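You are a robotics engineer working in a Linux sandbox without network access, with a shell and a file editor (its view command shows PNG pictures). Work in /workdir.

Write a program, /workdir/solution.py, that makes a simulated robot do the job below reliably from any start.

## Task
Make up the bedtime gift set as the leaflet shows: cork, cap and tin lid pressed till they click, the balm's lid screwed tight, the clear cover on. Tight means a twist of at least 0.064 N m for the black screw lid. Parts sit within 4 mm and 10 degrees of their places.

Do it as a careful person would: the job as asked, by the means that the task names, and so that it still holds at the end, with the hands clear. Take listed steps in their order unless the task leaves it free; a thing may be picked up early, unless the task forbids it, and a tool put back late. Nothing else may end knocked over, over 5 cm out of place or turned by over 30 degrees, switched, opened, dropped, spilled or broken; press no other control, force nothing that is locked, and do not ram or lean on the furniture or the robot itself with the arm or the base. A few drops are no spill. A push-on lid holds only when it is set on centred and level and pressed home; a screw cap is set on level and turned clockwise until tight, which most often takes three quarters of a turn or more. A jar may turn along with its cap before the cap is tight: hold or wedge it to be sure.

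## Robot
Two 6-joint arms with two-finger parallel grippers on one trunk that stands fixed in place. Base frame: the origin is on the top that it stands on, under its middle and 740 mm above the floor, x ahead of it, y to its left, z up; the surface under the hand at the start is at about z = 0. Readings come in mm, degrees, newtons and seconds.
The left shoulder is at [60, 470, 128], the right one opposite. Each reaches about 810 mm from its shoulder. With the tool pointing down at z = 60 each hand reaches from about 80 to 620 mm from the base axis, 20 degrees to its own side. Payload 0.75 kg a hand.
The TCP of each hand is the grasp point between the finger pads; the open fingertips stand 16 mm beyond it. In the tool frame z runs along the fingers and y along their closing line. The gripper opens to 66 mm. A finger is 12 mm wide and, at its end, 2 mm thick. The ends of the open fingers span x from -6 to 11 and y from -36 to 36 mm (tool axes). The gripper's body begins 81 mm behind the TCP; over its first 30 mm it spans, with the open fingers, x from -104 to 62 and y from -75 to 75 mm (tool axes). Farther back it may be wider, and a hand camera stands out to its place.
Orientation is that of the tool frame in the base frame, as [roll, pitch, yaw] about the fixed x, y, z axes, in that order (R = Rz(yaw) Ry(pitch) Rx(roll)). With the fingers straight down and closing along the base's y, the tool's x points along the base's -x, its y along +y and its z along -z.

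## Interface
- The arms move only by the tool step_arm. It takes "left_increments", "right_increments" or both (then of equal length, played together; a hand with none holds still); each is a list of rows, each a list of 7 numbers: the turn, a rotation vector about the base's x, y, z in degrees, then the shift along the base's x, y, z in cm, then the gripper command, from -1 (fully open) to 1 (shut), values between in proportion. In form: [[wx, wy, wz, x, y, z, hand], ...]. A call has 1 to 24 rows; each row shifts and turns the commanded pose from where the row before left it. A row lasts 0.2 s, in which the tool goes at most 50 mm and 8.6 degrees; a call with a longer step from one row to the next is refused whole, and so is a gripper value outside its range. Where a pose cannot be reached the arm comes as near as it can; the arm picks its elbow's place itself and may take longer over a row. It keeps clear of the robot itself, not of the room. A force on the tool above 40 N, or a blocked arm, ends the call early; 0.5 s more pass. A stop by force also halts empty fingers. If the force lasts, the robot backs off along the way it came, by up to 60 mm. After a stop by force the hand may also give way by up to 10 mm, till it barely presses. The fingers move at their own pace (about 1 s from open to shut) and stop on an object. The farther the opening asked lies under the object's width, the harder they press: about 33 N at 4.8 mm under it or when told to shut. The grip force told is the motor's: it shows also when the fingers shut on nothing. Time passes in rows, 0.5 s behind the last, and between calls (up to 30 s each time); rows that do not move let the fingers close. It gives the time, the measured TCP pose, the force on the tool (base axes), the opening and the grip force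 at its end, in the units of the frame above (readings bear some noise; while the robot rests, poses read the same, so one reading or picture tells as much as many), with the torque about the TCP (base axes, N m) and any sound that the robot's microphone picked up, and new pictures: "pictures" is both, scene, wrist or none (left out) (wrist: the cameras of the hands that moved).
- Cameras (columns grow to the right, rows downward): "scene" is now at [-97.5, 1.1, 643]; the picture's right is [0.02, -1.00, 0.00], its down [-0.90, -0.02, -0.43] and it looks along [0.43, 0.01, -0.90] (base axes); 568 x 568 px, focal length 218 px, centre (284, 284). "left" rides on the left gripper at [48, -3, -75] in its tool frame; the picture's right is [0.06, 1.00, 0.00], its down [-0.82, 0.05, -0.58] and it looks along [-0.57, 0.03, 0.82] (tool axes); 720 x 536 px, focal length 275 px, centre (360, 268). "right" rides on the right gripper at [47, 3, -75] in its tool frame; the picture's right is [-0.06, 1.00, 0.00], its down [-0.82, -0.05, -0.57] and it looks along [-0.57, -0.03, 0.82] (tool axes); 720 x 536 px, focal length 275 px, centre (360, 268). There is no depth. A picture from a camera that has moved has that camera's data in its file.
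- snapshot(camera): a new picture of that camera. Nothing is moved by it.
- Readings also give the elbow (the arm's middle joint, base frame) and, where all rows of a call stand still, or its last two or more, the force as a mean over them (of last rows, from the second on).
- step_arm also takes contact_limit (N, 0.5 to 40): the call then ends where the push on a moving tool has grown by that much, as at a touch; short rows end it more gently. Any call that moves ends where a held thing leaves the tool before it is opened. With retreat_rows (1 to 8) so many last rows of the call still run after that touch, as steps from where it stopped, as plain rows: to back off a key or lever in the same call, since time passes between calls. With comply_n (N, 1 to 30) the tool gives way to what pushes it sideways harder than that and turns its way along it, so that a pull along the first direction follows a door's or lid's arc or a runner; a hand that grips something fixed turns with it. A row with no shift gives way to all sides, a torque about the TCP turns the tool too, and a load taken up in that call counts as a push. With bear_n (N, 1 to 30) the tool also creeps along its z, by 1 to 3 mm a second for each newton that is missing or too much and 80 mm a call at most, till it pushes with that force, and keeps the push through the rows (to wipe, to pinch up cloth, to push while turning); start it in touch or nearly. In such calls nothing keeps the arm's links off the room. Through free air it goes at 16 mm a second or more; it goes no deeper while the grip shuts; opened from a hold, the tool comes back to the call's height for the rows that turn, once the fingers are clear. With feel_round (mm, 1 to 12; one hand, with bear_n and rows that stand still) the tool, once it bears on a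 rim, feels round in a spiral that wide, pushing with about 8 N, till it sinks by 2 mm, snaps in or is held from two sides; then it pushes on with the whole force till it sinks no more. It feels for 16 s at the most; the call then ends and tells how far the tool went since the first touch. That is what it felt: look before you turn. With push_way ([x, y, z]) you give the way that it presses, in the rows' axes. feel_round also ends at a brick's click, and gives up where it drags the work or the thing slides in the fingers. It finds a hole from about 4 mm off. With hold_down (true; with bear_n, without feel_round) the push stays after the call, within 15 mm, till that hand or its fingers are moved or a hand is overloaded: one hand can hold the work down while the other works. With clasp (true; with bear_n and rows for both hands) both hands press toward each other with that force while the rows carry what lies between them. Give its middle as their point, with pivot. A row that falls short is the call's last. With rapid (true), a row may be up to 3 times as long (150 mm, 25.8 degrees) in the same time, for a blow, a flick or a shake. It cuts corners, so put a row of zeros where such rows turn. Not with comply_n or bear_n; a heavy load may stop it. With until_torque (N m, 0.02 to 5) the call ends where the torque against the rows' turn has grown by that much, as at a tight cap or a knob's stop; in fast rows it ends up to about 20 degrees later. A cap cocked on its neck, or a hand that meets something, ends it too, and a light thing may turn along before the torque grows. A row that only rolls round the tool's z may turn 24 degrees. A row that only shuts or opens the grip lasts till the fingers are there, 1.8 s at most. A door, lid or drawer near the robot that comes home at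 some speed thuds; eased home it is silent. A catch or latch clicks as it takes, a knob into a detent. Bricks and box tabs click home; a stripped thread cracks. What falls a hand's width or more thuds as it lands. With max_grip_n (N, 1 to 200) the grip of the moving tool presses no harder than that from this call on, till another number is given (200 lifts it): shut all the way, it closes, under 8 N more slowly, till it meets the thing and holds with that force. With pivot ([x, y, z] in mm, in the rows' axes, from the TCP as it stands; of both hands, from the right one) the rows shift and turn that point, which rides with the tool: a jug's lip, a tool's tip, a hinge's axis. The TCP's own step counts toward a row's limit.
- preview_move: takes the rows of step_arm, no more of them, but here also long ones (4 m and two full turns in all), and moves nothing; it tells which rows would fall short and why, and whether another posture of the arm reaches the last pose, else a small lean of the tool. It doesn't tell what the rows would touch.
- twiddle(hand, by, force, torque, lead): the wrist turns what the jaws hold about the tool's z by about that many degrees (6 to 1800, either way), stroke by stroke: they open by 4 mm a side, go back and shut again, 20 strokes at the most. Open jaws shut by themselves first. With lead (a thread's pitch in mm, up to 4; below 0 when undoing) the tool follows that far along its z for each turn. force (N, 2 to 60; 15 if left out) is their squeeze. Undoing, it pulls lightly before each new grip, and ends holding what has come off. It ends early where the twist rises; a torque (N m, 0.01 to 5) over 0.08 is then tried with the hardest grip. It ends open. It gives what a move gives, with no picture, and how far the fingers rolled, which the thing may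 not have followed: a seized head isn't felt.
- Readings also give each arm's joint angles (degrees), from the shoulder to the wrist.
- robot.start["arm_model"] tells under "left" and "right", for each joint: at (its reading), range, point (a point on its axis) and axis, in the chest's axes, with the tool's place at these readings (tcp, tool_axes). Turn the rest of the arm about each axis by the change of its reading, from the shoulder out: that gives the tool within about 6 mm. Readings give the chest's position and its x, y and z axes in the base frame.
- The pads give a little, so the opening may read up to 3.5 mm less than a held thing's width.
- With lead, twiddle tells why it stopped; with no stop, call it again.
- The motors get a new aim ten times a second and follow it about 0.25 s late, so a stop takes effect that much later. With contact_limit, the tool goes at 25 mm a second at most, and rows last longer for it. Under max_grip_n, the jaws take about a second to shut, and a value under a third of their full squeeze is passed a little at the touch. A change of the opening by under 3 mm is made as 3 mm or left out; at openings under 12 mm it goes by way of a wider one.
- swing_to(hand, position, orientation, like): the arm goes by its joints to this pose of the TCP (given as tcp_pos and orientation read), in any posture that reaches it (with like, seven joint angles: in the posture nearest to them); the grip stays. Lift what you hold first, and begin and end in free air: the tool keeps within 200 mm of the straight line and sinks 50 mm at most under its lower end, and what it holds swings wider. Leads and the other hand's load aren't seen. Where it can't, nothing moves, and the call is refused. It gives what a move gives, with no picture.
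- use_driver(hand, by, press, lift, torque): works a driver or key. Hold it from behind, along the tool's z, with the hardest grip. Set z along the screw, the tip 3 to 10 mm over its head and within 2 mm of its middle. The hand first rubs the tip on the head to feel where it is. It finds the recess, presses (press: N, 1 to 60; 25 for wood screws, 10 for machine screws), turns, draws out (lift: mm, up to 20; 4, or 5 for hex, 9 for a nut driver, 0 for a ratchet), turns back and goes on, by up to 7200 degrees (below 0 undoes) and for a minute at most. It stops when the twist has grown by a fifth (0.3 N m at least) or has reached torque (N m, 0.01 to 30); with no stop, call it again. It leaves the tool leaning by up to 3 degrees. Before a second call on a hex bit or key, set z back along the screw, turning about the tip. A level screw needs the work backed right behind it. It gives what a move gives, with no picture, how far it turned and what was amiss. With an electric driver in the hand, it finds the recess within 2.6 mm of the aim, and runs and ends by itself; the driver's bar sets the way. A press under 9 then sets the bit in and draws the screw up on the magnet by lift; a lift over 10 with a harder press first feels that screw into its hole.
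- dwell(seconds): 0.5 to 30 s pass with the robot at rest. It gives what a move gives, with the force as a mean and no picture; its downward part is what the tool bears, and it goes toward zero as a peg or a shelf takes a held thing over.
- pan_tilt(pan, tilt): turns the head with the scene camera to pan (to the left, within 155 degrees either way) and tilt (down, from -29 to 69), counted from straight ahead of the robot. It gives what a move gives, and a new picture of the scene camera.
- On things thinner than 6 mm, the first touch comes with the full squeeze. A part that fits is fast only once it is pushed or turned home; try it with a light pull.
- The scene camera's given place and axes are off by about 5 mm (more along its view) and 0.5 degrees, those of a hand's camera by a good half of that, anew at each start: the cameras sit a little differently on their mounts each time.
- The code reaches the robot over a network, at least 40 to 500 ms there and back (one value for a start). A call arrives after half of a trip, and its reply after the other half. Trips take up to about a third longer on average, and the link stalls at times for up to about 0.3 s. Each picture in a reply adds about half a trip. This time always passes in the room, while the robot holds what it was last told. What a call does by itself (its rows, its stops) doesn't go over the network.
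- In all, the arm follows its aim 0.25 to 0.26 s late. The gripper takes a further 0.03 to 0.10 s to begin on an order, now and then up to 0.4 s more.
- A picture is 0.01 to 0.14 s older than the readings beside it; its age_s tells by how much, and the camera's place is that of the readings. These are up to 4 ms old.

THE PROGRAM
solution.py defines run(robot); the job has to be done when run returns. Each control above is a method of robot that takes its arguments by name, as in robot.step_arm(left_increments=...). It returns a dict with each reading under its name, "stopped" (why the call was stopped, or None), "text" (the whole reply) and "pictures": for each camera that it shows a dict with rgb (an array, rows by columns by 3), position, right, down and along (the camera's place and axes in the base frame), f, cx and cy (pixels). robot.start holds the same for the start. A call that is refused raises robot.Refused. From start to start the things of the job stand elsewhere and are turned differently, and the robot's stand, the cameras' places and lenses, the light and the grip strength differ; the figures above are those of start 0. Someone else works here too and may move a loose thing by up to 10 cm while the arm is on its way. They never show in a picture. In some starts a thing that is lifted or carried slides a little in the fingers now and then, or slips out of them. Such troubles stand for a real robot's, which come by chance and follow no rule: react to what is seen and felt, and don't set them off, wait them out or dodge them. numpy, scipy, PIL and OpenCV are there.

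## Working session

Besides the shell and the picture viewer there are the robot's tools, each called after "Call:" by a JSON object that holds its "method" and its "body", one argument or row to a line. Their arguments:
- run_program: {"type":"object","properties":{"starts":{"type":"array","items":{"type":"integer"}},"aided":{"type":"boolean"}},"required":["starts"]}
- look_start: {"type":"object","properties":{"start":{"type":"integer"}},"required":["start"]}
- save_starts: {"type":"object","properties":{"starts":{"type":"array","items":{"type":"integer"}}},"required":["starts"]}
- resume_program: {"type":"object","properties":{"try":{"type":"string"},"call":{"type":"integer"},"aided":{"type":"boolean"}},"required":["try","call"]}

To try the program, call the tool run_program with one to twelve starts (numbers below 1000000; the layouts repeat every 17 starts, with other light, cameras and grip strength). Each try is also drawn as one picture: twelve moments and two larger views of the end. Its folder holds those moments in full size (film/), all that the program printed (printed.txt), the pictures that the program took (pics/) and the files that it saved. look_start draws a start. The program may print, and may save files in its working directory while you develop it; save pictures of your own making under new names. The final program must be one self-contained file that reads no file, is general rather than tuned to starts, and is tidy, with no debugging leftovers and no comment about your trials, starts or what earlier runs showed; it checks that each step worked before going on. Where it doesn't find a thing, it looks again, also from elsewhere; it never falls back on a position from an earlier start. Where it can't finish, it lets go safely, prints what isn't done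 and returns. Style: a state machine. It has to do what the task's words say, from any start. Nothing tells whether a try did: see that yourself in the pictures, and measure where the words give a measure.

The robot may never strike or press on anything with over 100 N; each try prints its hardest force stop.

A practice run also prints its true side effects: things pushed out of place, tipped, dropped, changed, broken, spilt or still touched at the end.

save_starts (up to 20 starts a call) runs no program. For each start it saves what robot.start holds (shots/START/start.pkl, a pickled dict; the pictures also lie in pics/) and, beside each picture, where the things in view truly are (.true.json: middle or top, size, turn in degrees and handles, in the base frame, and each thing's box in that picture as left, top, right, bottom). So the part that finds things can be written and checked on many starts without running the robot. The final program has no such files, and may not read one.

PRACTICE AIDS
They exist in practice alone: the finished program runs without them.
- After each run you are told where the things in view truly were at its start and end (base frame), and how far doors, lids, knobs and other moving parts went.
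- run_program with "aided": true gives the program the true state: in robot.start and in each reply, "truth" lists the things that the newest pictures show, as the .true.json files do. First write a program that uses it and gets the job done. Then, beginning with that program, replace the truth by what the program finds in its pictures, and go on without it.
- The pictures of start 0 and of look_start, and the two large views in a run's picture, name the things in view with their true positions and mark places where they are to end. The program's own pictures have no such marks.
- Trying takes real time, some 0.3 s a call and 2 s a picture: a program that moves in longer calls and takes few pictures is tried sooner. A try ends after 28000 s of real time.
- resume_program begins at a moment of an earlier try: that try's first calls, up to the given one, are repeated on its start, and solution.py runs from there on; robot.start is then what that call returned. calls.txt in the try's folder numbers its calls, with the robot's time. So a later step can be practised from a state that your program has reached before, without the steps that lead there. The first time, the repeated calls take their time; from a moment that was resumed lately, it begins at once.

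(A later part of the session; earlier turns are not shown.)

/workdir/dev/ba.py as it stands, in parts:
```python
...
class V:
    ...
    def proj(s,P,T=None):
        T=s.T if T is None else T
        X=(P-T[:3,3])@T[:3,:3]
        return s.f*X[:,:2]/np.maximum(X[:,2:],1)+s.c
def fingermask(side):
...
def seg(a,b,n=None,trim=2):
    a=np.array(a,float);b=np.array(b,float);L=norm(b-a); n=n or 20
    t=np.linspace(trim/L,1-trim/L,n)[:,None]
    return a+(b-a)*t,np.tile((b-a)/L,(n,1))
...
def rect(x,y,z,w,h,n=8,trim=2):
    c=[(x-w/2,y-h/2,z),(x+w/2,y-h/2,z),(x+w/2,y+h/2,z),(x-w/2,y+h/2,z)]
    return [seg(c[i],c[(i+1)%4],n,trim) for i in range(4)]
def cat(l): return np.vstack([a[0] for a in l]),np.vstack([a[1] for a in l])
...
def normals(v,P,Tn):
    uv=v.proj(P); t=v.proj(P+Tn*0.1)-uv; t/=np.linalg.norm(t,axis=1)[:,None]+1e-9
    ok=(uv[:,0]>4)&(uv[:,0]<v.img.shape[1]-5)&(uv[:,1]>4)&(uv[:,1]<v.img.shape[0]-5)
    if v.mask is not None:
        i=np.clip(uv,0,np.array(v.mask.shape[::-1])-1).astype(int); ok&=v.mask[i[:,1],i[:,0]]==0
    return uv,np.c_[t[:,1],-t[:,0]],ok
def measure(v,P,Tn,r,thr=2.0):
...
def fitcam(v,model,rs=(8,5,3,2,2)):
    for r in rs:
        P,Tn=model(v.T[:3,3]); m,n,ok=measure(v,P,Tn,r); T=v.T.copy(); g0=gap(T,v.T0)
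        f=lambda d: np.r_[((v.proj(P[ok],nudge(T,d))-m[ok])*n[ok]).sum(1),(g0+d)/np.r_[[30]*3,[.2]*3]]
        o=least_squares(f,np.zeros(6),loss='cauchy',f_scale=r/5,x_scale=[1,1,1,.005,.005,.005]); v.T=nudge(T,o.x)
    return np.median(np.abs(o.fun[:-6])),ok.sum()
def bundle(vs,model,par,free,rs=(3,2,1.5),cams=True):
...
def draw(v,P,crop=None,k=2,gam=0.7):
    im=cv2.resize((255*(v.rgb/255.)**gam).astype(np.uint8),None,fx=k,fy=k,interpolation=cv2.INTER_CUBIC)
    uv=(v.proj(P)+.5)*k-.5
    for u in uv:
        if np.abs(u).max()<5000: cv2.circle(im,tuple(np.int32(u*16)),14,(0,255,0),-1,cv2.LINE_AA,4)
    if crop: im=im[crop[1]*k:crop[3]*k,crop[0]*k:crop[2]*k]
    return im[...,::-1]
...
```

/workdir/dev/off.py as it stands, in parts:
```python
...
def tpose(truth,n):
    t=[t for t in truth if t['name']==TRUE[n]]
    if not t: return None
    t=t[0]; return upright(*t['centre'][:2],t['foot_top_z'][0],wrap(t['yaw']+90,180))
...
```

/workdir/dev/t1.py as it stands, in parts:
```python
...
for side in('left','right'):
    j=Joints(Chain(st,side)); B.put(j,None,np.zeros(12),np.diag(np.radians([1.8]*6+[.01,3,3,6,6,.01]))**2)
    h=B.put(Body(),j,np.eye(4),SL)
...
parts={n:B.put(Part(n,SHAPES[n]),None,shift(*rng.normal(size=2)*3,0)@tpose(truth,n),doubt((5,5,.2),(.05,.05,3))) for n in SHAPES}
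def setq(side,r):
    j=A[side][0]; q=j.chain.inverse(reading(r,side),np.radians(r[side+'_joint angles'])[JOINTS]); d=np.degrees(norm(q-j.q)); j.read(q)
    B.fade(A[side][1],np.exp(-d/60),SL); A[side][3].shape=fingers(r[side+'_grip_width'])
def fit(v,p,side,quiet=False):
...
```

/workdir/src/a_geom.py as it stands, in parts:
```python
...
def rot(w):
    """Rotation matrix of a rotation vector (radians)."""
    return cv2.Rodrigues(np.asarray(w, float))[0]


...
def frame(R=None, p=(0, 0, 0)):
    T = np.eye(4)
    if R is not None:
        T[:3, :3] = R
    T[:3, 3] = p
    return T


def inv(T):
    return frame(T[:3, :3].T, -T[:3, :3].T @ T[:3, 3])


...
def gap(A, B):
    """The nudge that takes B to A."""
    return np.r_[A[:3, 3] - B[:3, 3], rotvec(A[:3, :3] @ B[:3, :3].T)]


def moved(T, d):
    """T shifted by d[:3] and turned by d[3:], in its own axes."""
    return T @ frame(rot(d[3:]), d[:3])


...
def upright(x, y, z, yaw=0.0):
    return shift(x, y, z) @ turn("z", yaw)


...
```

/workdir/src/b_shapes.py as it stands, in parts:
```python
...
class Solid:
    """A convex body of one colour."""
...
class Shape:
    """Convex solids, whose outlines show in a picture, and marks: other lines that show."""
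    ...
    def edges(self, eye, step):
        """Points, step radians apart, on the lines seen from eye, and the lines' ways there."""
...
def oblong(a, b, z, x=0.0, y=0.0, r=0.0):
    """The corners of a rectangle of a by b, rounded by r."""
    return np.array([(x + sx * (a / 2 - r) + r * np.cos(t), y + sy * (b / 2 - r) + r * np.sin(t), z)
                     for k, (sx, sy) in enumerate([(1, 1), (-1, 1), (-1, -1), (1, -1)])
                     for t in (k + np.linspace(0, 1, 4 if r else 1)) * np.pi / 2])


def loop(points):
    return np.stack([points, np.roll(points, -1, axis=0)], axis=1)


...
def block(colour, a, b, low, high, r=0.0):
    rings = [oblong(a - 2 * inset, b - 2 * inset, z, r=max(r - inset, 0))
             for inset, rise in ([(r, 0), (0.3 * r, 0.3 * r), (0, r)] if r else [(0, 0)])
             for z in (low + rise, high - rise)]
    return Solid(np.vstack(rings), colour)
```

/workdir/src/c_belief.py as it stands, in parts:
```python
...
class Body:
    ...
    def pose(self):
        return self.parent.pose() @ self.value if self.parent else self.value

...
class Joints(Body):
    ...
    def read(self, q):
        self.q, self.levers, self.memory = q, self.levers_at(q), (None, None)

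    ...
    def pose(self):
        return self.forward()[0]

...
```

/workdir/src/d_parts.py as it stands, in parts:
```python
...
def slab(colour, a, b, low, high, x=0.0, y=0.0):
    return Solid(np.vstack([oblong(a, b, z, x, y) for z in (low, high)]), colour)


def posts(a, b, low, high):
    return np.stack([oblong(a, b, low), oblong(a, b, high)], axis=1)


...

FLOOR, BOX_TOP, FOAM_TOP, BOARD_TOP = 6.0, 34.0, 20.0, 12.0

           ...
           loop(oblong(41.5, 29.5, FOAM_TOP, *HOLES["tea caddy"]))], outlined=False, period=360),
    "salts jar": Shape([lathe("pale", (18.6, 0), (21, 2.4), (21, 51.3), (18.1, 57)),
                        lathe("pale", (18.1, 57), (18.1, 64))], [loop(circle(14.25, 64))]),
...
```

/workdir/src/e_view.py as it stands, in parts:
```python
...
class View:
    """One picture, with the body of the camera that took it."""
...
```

```bash
cd /workdir/dev; sed -i 's/np.radians(\[1.8\]\*6+\[.01,3,3,6,6,.01\])/np.radians([1.3,.6,.6,2.3,2.3,2.3,.01,1.5,1.5,2,2,.01])/' t1.py; cat > t3.py <<'E'
from t1 import *
side='left'
setq(side,st); v=View(st['pictures'][side],A[side][2]); fit(v,A[side][3],side,True)
out=[]
L=[(tag,r,last) for sd,tag,r,last in log[:21 if s==0 else 19]]
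if s==0: L+=[('cover',r,r) for sd,r in pickle.load(open('runs/004_start0/log.pkl','rb'))[3:8]]
for tag,r,last in L:
    setq(side,last); v=View(r['pictures'][side],A[side][2]); m=fit(v,parts['foam'],side,True)
    if tag=='cover':
        T=inv(parts['foam'].pose()@inv(tpose(truth,'foam'))@tpose(truth,'cover'))@v.camera.pose()
        out.append((r['pictures'][side],T)); print(m.count,T[:3,3])
pickle.dump(out,open(f'tmp/covercams{s}.pkl','wb'))
E
python t3.py 0; python t3.py 2 >/dev/null; cat > ba_cover.py <<'E'
from ba import *
exec(open('../src/b_shapes.py').read(),globals()); from scipy.spatial import ConvexHull
par=dict(a=144,b=214,h=104,rw=16,rb=215,rz=0,ka=18,kb=15,kz=121,lb=40,la=26,lz=114)
def lines(p):
    l=rect(0,0,p['h'],p['a'],p['b'],24)+rect(0,0,0,p['a'],p['b'],16)+[seg((sx*p['a']/2,sy*p['b']/2,0),(sx*p['a']/2,sy*p['b']/2,p['h']),12) for sx in(1,-1) for sy in (1,-1)]
    for sx in(1,-1):
        for sy in (1,-1):
            l+=[seg((sx*p['rw']/2,sy*55,p['h']+.3),(sx*p['rw']/2,sy*107,p['h']+.3),14),seg((sx*p['rw']/2,sy*p['rb']/2,0),(sx*p['rw']/2,sy*p['rb']/2,p['h']),14)]
    return cat(l)
vs=[]
for s in (0,2):
    for p,T in pickle.load(open(f'tmp/covercams{s}.pkl','rb')):
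        v=V(p); v.mask=fingermask('left'); v.T0=T; v.T=T.copy(); vs.append(v)
if __name__=='__main__':
  extra=cat(rect(0,0,121,18,15,4,1))[0]
  cv2.imwrite('tmp/a.png',np.vstack([np.hstack([draw(vs[i],np.vstack([lines(par)[0],extra]),(170,40,550,340),2,.8) for i in r]) for r in ((1,4),(10,2))]))
E
python ba_cover.py
```

```text
0 [-26.37  -0.85 301.8 ]
0 [-47.54  -2.2  232.27]
258 [-31.55  -1.77 265.59]
320 [  2.23 -26.24 306.54]
244 [  2.26 -43.2  237.68]
223 [ -3.76  49.28 234.02]
0 [-48.41  -1.66 303.21]
189 [-148.4   -20.43  263.54]
0 [-48.19  -3.41 244.25]
265 [  5.13 -47.69 243.22]
69 [-197.     -4.67  210.83]
19 [-207.38   -6.73  141.29]
```

View /workdir/tmp/a.png

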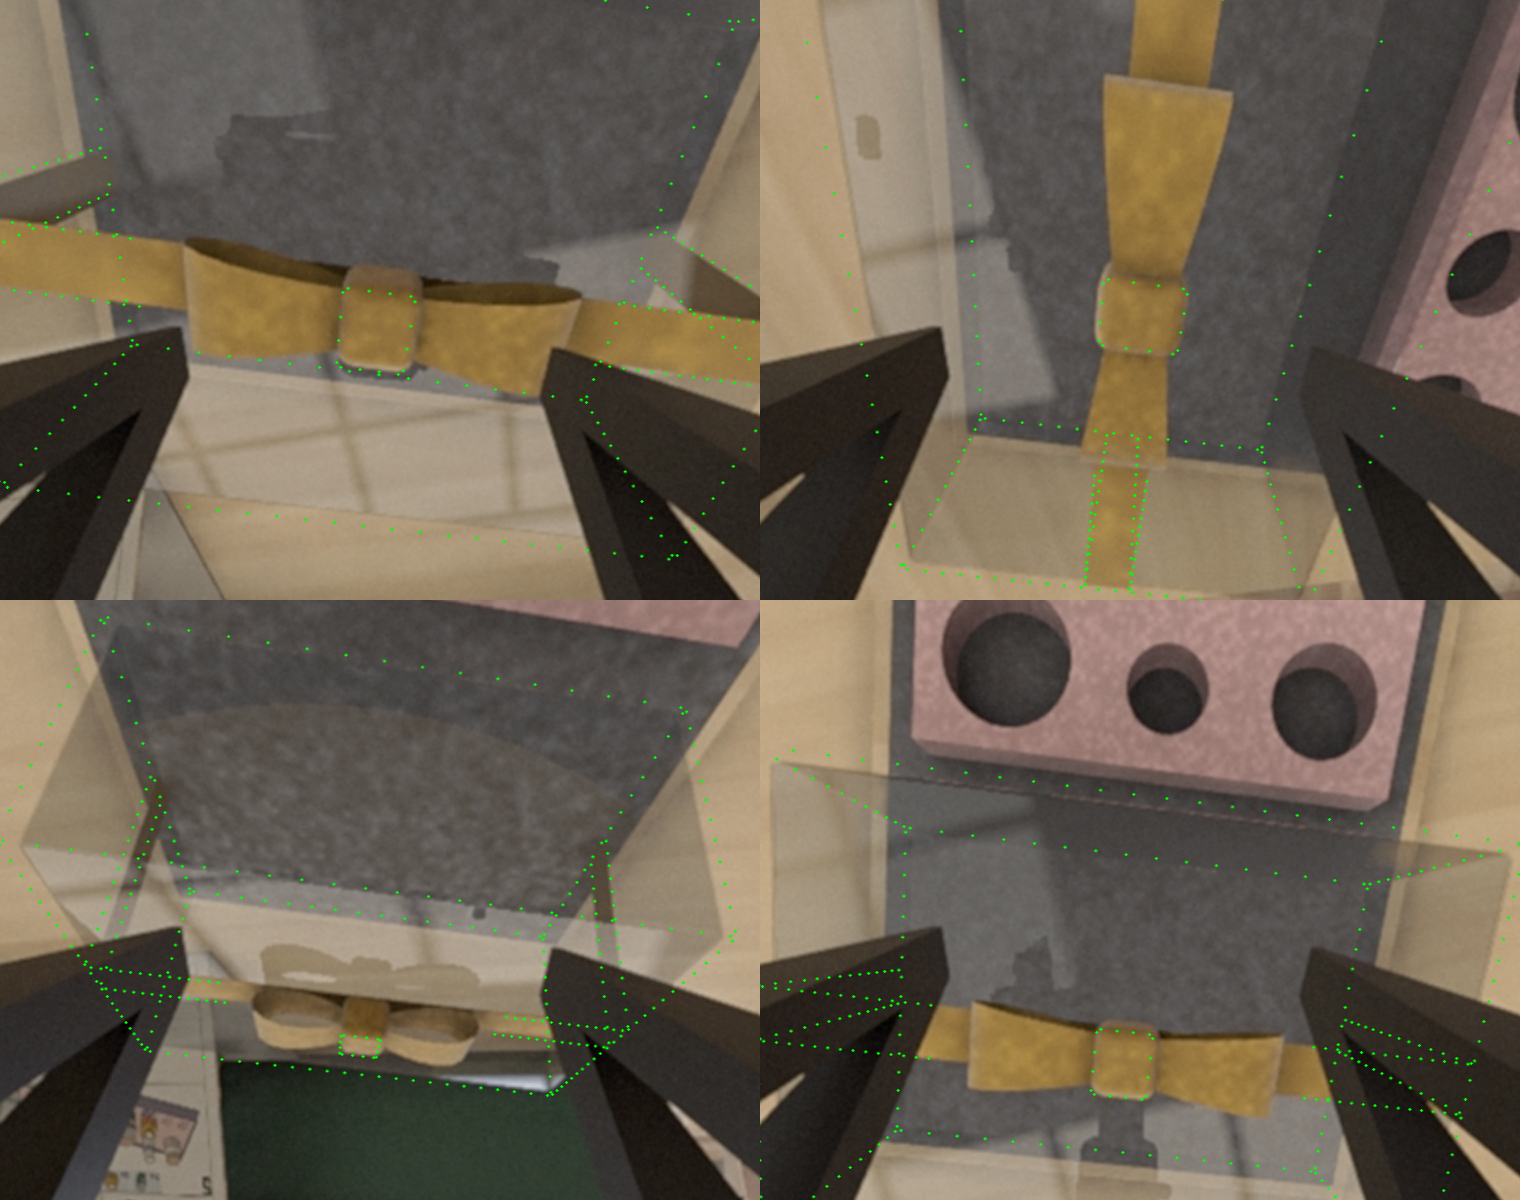

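```bash
cd /workdir/dev; cat > ba_cover2.py <<'E'
from ba_cover import *
from scipy.spatial import cKDTree
par['h']=102
vs=[v for i,v in enumerate(vs) if i not in (11,)]
for v in vs: fitcam(v,lambda e:lines(par),(5,3,2))
for k in range(2):
    bundle(vs,lambda e,p:lines(p),par,['h','rw','rb'],(3,2))
    print([round(float(fitcam(v,lambda e:lines(par),(3,2))[0]),2) for v in vs])
print(np.array([gap(v.T,v.T0)[:3] for v in vs]).T)
q=dict(ka=18,kb=15,k0=102,kz=120.5,kr=3,y0=6,y1=40,z=112,hz=7,w0=14,w1=24)
def mk(p):
    t=np.arange(16)*np.pi/8; S=[block('g',p['ka'],p['kb'],par['h']-1,p['kz'],p['kr'])]
    u=(1+np.cos(t))/2
    for s in (1,-1):
        S.append(Solid(np.vstack([np.c_[k*(p['w0']+(p['w1']-p['w0'])*u)/2,s*(p['y0']+(p['y1']-p['y0'])*u),p['z']+p['hz']*np.sin(t)] for k in(1,-1)]),'g'))
    return Shape(S)
keys=[k for k in q if k not in('k0','y0')]
for r in (4,3,2,2):
    sh=mk(q); obs=[]
    for v in vs:
        m,nn,ok=measure(v,*sh.edges(v.T[:3,3],2/275),r); obs.append((v,m[ok],nn[ok]))
    def res(d):
        sh=mk({**q,**{k:q[k]+d[i] for i,k in enumerate(keys)}}); o=[]
        for v,m,nn in obs:
            P,W=sh.edges(v.T[:3,3],.5/275); uv,N,_=normals(v,P,W); i=cKDTree(uv).query(m)[1]; o.append(((uv[i]-m)*N[i]).sum(1)*np.sign((N[i]*nn).sum(1)))
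        return np.concatenate(o)
    K=len(keys); e=res(np.zeros(K)); J=np.array([np.clip((res(np.eye(K)[k]*.1)-e)/.1,-5,5) for k in range(K)]).T; d=np.zeros(K)
    for it in range(6): w=1/(1+((e+J@d)/(r/5))**2); d=-np.linalg.solve(J.T@(J*w[:,None])+3*np.eye(K),J.T@(w*e))
    for i,k in enumerate(keys): q[k]=round(float(q[k]+d[i]),2)
    print(q,np.median(np.abs(e)))
sh=mk(q)
cv2.imwrite('tmp/a.png',np.vstack([np.hstack([draw(vs[i],np.vstack([lines(par)[0],sh.edges(vs[i].T[:3,3],3/275)[0]]),c,3,.8) for i,c in r]) for r in (((1,(240,120,490,280)),(4,(240,60,490,220))),((10,(240,160,490,320)),(2,(240,180,490,340))))]))
E
python ba_cover2.py
```

```text
median res 0.2673343966830736
{'h': 103.88, 'rw': 16.55, 'rb': 216.03}
[0.31, 0.18, 0.29, 0.27, 0.32, 0.26, 0.27, 0.25, 0.21, 0.3, 0.33, 0.26, 0.21, 0.34, 0.18, 0.22]
median res 0.25861434508051295
{'h': 104.01, 'rw': 16.57, 'rb': 216.21}
[0.31, 0.22, 0.29, 0.26, 0.32, 0.22, 0.24, 0.27, 0.22, 0.32, 0.32, 0.27, 0.18, 0.28, 0.17, 0.23]
[[-2.57 -2.6  -1.26 -0.53 -0.17 -0.9  -2.13 -8.06 -2.12  0.1  -7.22 -0.38 -1.77 -1.68 -0.06  0.39]
 [-0.63 -1.05 -1.35 -2.04 -0.16  1.78 -1.28 -2.07 -0.88 -1.39 -0.75  1.31 -0.93  1.32 -0.65  0.56]
 [ 8.14  6.09  6.    8.78  6.93  5.96  6.65  5.35  5.    6.99  2.78  5.62  4.45  6.9   8.2   6.28]]
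{'ka': 19.71, 'kb': 15.17, 'k0': 102, 'kz': 120.94, 'kr': 2.79, 'y0': 6, 'y1': 39.87, 'z': 113.56, 'hz': 7.85, 'w0': 14.12, 'w1': 24.16} 1.1645673063079853
{'ka': 20.75, 'kb': 15.63, 'k0': 102, 'kz': 121.97, 'kr': 3.36, 'y0': 6, 'y1': 39.84, 'z': 114.09, 'hz': 7.53, 'w0': 13.92, 'w1': 24.35} 0.6391384520099206
{'ka': 20.71, 'kb': 16.06, 'k0': 102, 'kz': 123.04, 'kr': 3.48, 'y0': 6, 'y1': 39.87, 'z': 114.39, 'hz': 7.23, 'w0': 13.78, 'w1': 24.52} 0.5202209784851298
{'ka': 20.68, 'kb': 16.56, 'k0': 102, 'kz': 123.33, 'kr': 3.68, 'y0': 6, 'y1': 39.91, 'z': 114.51, 'hz': 7.25, 'w0': 13.62, 'w1': 24.6} 0.45012145016890315
```

View /workdir/tmp/a.png

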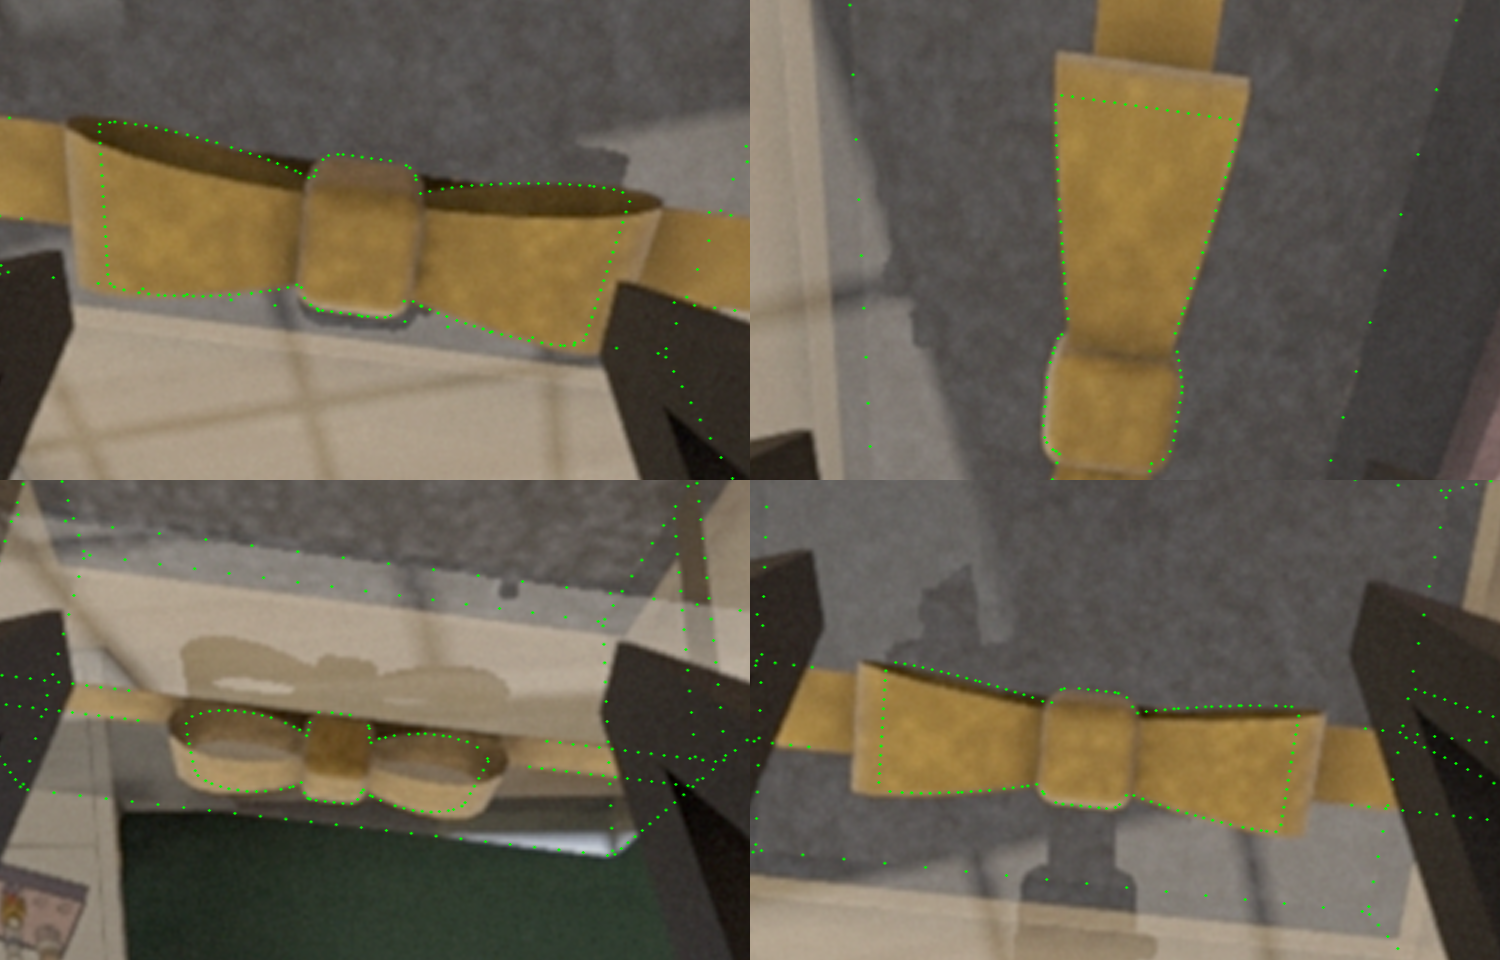

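```bash
cd /workdir/dev; python - <<'E'
s=open('ba_cover2.py').read()
a=s.index("for k in range(2):"); b=s.index("q=dict(")
s=s[:a]+'''keys=['a','b','h','rw','rb']; grp=[0]*11+[1]*5
G=np.zeros((2,3)); Dv=np.zeros((len(vs),6))
for r in (3,3,2,2):
    obs=[measure(v,*lines(par),r) for v in vs]
    def cams(x): return [moved(upright(x[5+3*g],x[6+3*g],0,x[7+3*g])@v.T0,x[11+6*i:17+6*i]) for i,(v,g) in enumerate(zip(vs,grp))]
    def f(x):
        P=lines({**par,**dict(zip(keys,x))})[0]
        return np.concatenate([((v.proj(P[ok],T)-m[ok])*n[ok]).sum(1) for v,T,(m,n,ok) in zip(vs,cams(x),obs)])
    x=np.r_[[par[k] for k in keys],G.ravel(),Dv.ravel()]; pw=np.r_[np.zeros(11),np.tile(np.r_[[1/.6]*3,[1/.003]*3],len(vs))]**2*2
    for it in range(4):
        e=f(x); h=np.where(pw>1e3,1e-5,1e-2); J=np.array([(f(x+np.eye(len(x))[k]*h[k])-e)/h[k] for k in range(len(x))]).T
        w=1/(1+(e/(r/4 if it else 5))**2); x=x-np.linalg.solve(J.T@(J*w[:,None])+np.diag(pw),J.T@(w*e)+pw*x)
    par.update(zip(keys,x)); G=x[5:11]; Dv=x[11:]
    for v,T in zip(vs,cams(x)): v.T=T
    print(x[:11],np.median(np.abs(e)),np.abs(Dv.reshape(-1,6)).mean(0))
'''+s[b:]
s=s.replace("from scipy.spatial import cKDTree","from scipy.spatial import cKDTree\nmoved=lambda T,d:T@frame(rot(d[3:]),d[:3])").replace("y1=40","y1=45").replace("w1=24","w1=25")
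open('ba_cover2.py','w').write(s)
E
python ba_cover2.py
```

```text
[140.34 209.58 101.47  16.18 211.34  -0.81  -0.99   0.02  -0.13   0.28   0.01] 0.30573262588269395 [ 0.15  0.29  0.39  0.    0.    0.  ]
[140.12 209.51 101.57  16.2  211.33  -0.85  -0.97   0.01  -0.16   0.29   0.02] 0.308895059230779 [ 0.15  0.27  0.35  0.    0.    0.  ]
[140.1  209.52 101.58  16.17 211.52  -0.81  -1.02   0.01  -0.13   0.16   0.02] 0.2763140645909716 [ 0.13  0.23  0.34  0.    0.    0.  ]
[140.09 209.52 101.58  16.17 211.6   -0.82  -1.03   0.02  -0.11   0.15   0.02] 0.277642600524286 [ 0.13  0.23  0.34  0.    0.    0.  ]
{'ka': 19.88, 'kb': 16.08, 'k0': 102, 'kz': 120.59, 'kr': 3.17, 'y0': 6, 'y1': 44.16, 'z': 112.21, 'hz': 7.59, 'w0': 13.65, 'w1': 24.68} 0.5826092403539214
{'ka': 20.01, 'kb': 17.15, 'k0': 102, 'kz': 120.81, 'kr': 3.61, 'y0': 6, 'y1': 44.14, 'z': 112.24, 'hz': 7.54, 'w0': 13.56, 'w1': 24.77} 0.294362071659675
{'ka': 20.08, 'kb': 17.71, 'k0': 102, 'kz': 121.03, 'kr': 3.96, 'y0': 6, 'y1': 44.15, 'z': 112.27, 'hz': 7.52, 'w0': 13.54, 'w1': 24.79} 0.270015654387199
{'ka': 20.09, 'kb': 18.11, 'k0': 102, 'kz': 121.27, 'kr': 4.22, 'y0': 6, 'y1': 44.15, 'z': 112.27, 'hz': 7.54, 'w0': 13.54, 'w1': 24.78} 0.2632080134986412
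```

View /workdir/tmp/a.png

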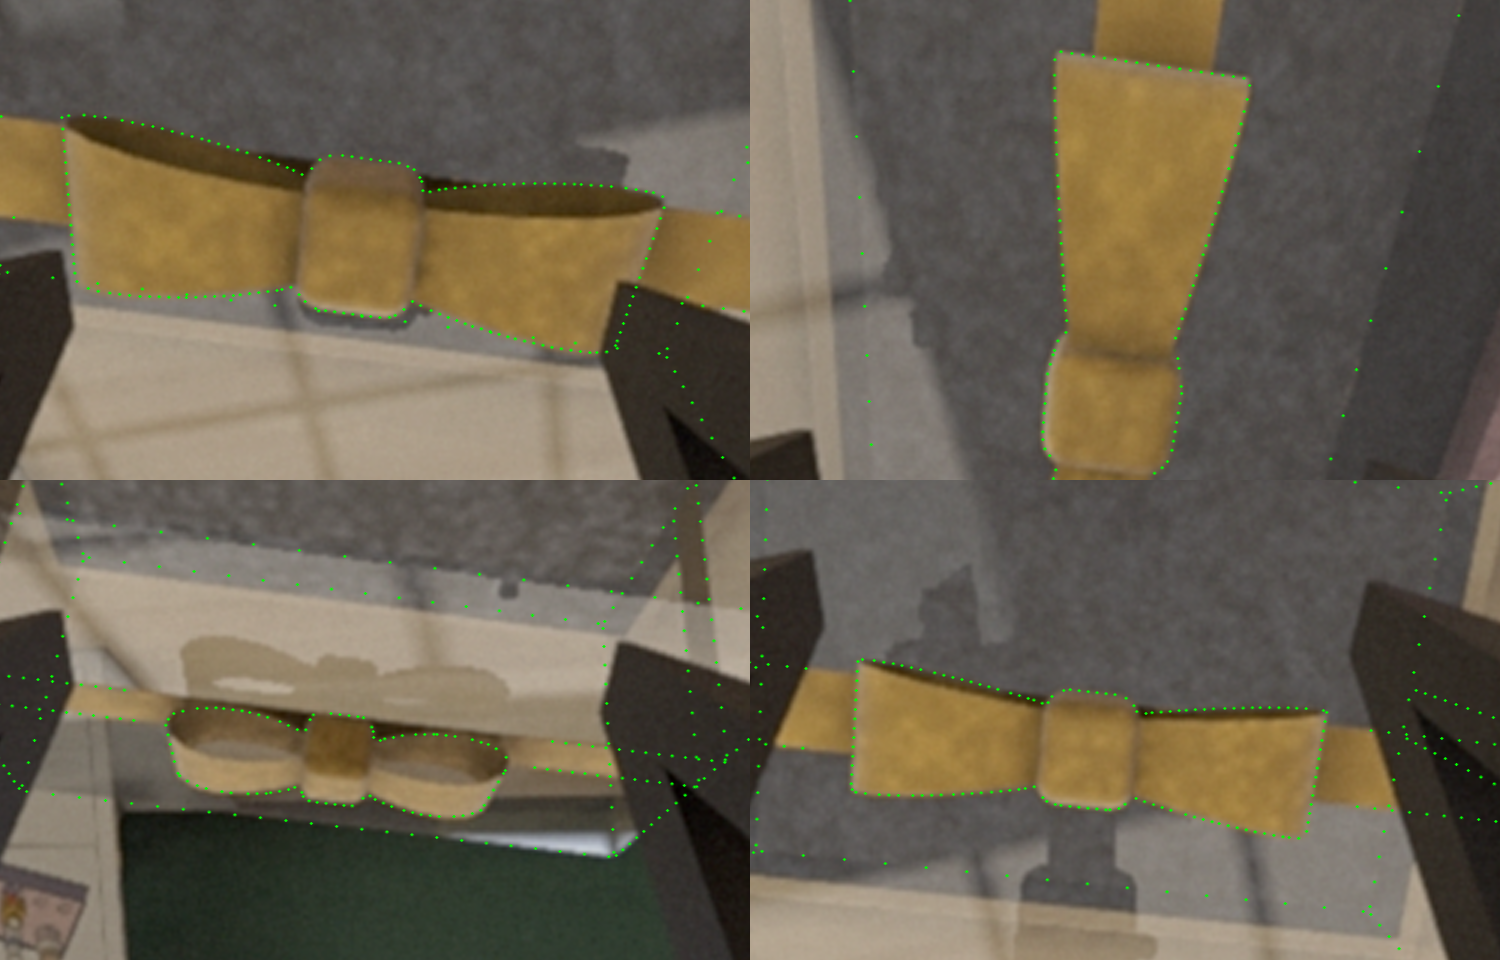

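```bash
cd /workdir
python - <<'E'
s=open('src/d_parts.py').read()
s=s.replace('''FLOOR, BOX_TOP''','''def clear_cover():
    """The glass shows by its edges alone; the ribbon and the bow are solid."""
    t = np.arange(16) * np.pi / 8
    out = (1 + np.cos(t)) / 2
    solids = [block("gold", 20, 18, 100.5, 121.3, 4.2), slab("gold", 16.2, 211, 101.4, 101.9)]
    for s in (1, -1):
        solids.append(slab("gold", 16.2, 0.5, 0, 101.9, y=s * 105.4))
        solids.append(Solid(np.vstack([
            np.c_[k * (6.8 + 5.6 * out), s * (6 + 38.2 * out), 112.3 + 7.5 * np.sin(t)]
            for k in (1, -1)]), "gold"))
    return Shape(solids, [loop(oblong(140, 209.6, 101.5)), posts(140, 209.6, 0, 101.5)], period=180)


FLOOR, BOX_TOP''')
s=s.replace('''    "salts jar": Shape(''','''    "cover": clear_cover(),
    "salts jar": Shape(''')
open('src/d_parts.py','w').write(s)
E
cd dev; cat > t4.py <<'E'
from off import *
rows=[]
for s in range(17):
    st=pickle.load(open(f'shots/{s}/start.pkl','rb')); rows.append(cv2.resize(st['pictures']['right']['rgb'][:300,100:620],None,fx=.72,fy=.72,interpolation=cv2.INTER_AREA)[...,::-1])
rows+=[rows[0]*0]*3
cv2.imwrite('tmp/a.png',np.vstack([np.hstack(rows[i:i+4]) for i in range(0,20,4)]))
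rows=[]
for s in range(17):
    st=pickle.load(open(f'shots/{s}/start.pkl','rb')); rows.append(st['pictures']['scene']['rgb'][130:350,95:470,::-1])
rows+=[rows[0]*0]*3
cv2.imwrite('tmp/b.png',np.vstack([np.hstack(rows[i:i+4]) for i in range(0,20,4)]))
E
python t4.py
```

```text
Traceback (most recent call last):
  File "/workdir/dev/t4.py", line 1, in <module>
    from off import *
  File "/workdir/dev/off.py", line 3, in <module>
    for f in sorted(glob.glob('/workdir/src/*.py')): exec(compile(open(f).read(),f,'exec'),globals())
                                                          ~~~~~~~^^^^^^^^^^^^^^^^^^^^^^^^^
  File "/workdir/src/d_parts.py", line 43
    + [loop(oblong(a, a + 70, z)) for a in (136.4, 130.2) for z in (def clear_cover():
                                                                    ^^^
SyntaxError: invalid syntax
```

View /workdir/tmp/a.png

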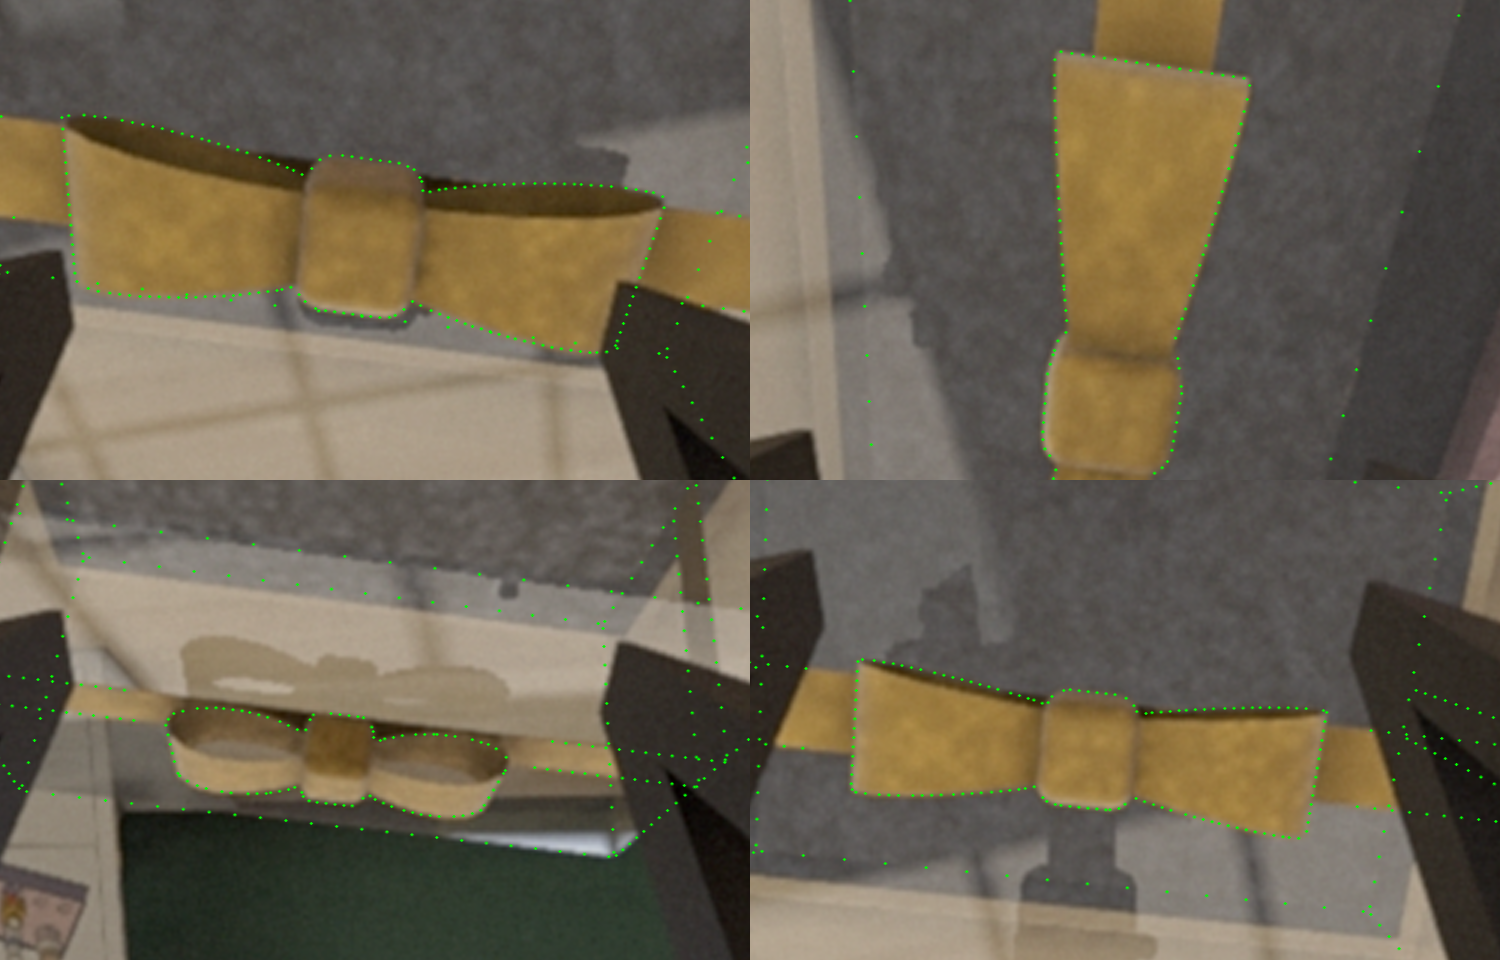

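View /workdir/tmp/b.png

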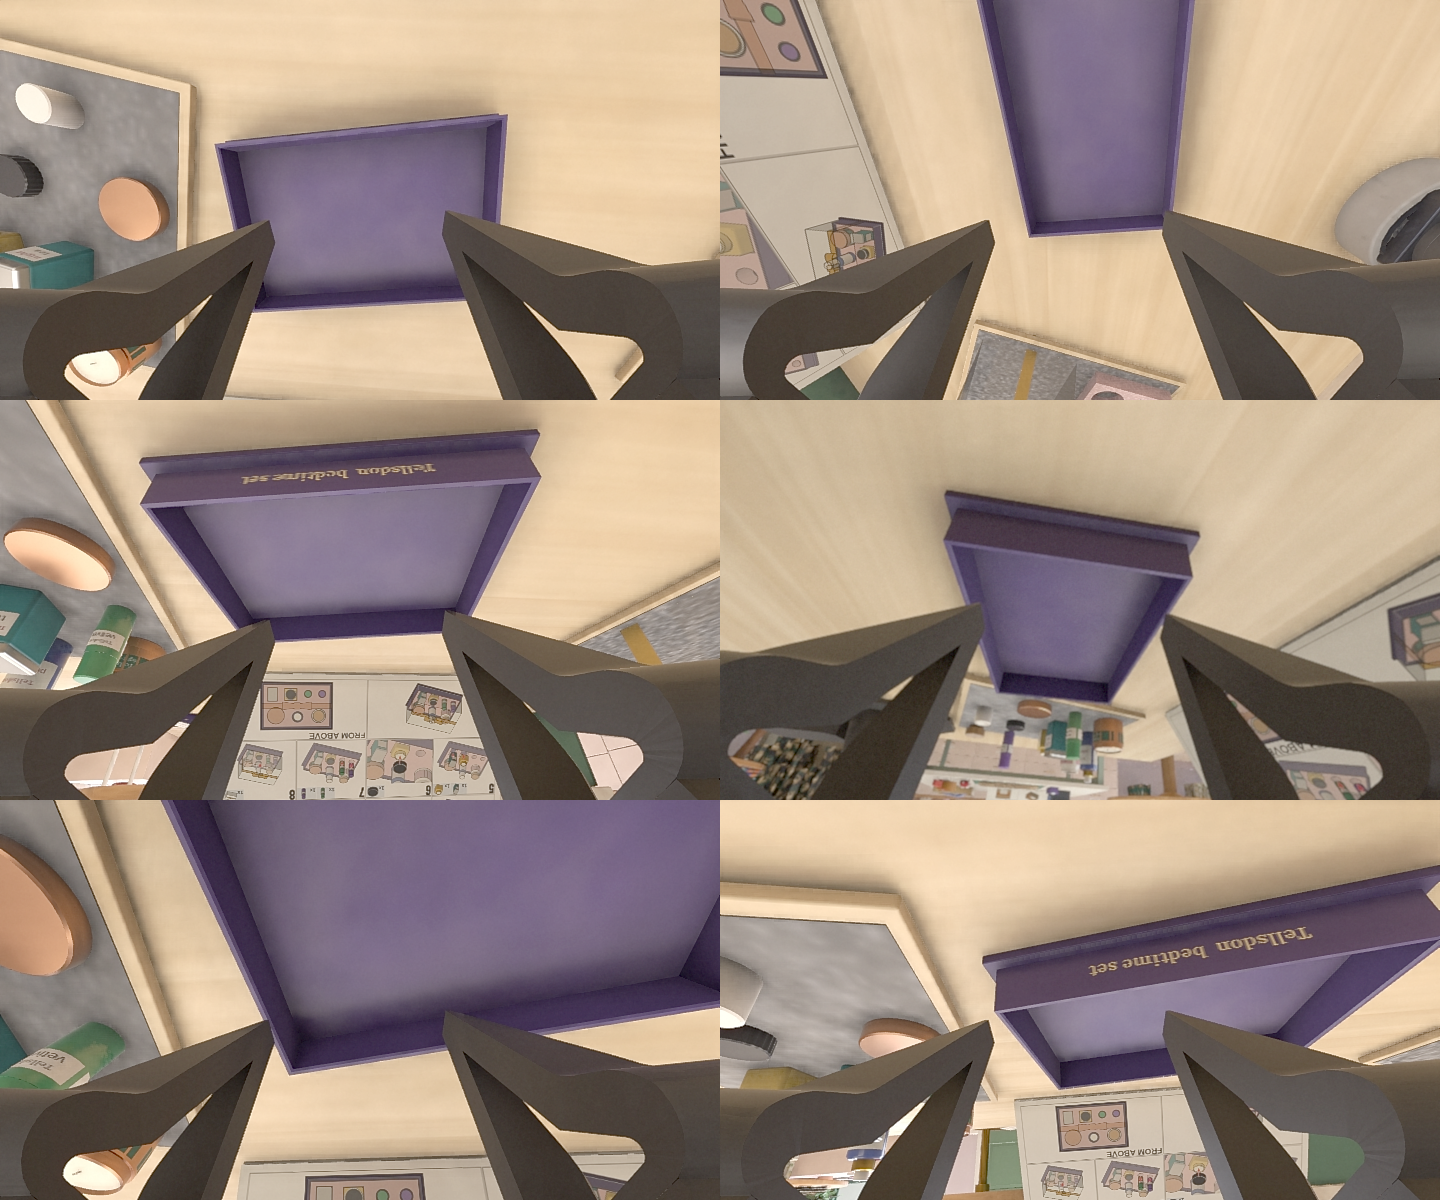

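```bash
cd /workdir; python - <<'E'
s=open('src/d_parts.py').read()
a=s.index('def clear_cover():'); b=s.index('FLOOR, BOX_TOP',a); blk=s[a:b]
s=s[:b]+s[b:].replace(blk,'')
open('src/d_parts.py','w').write(s)
E
cd dev; python t4.py && echo ok
```

```text
ok
```

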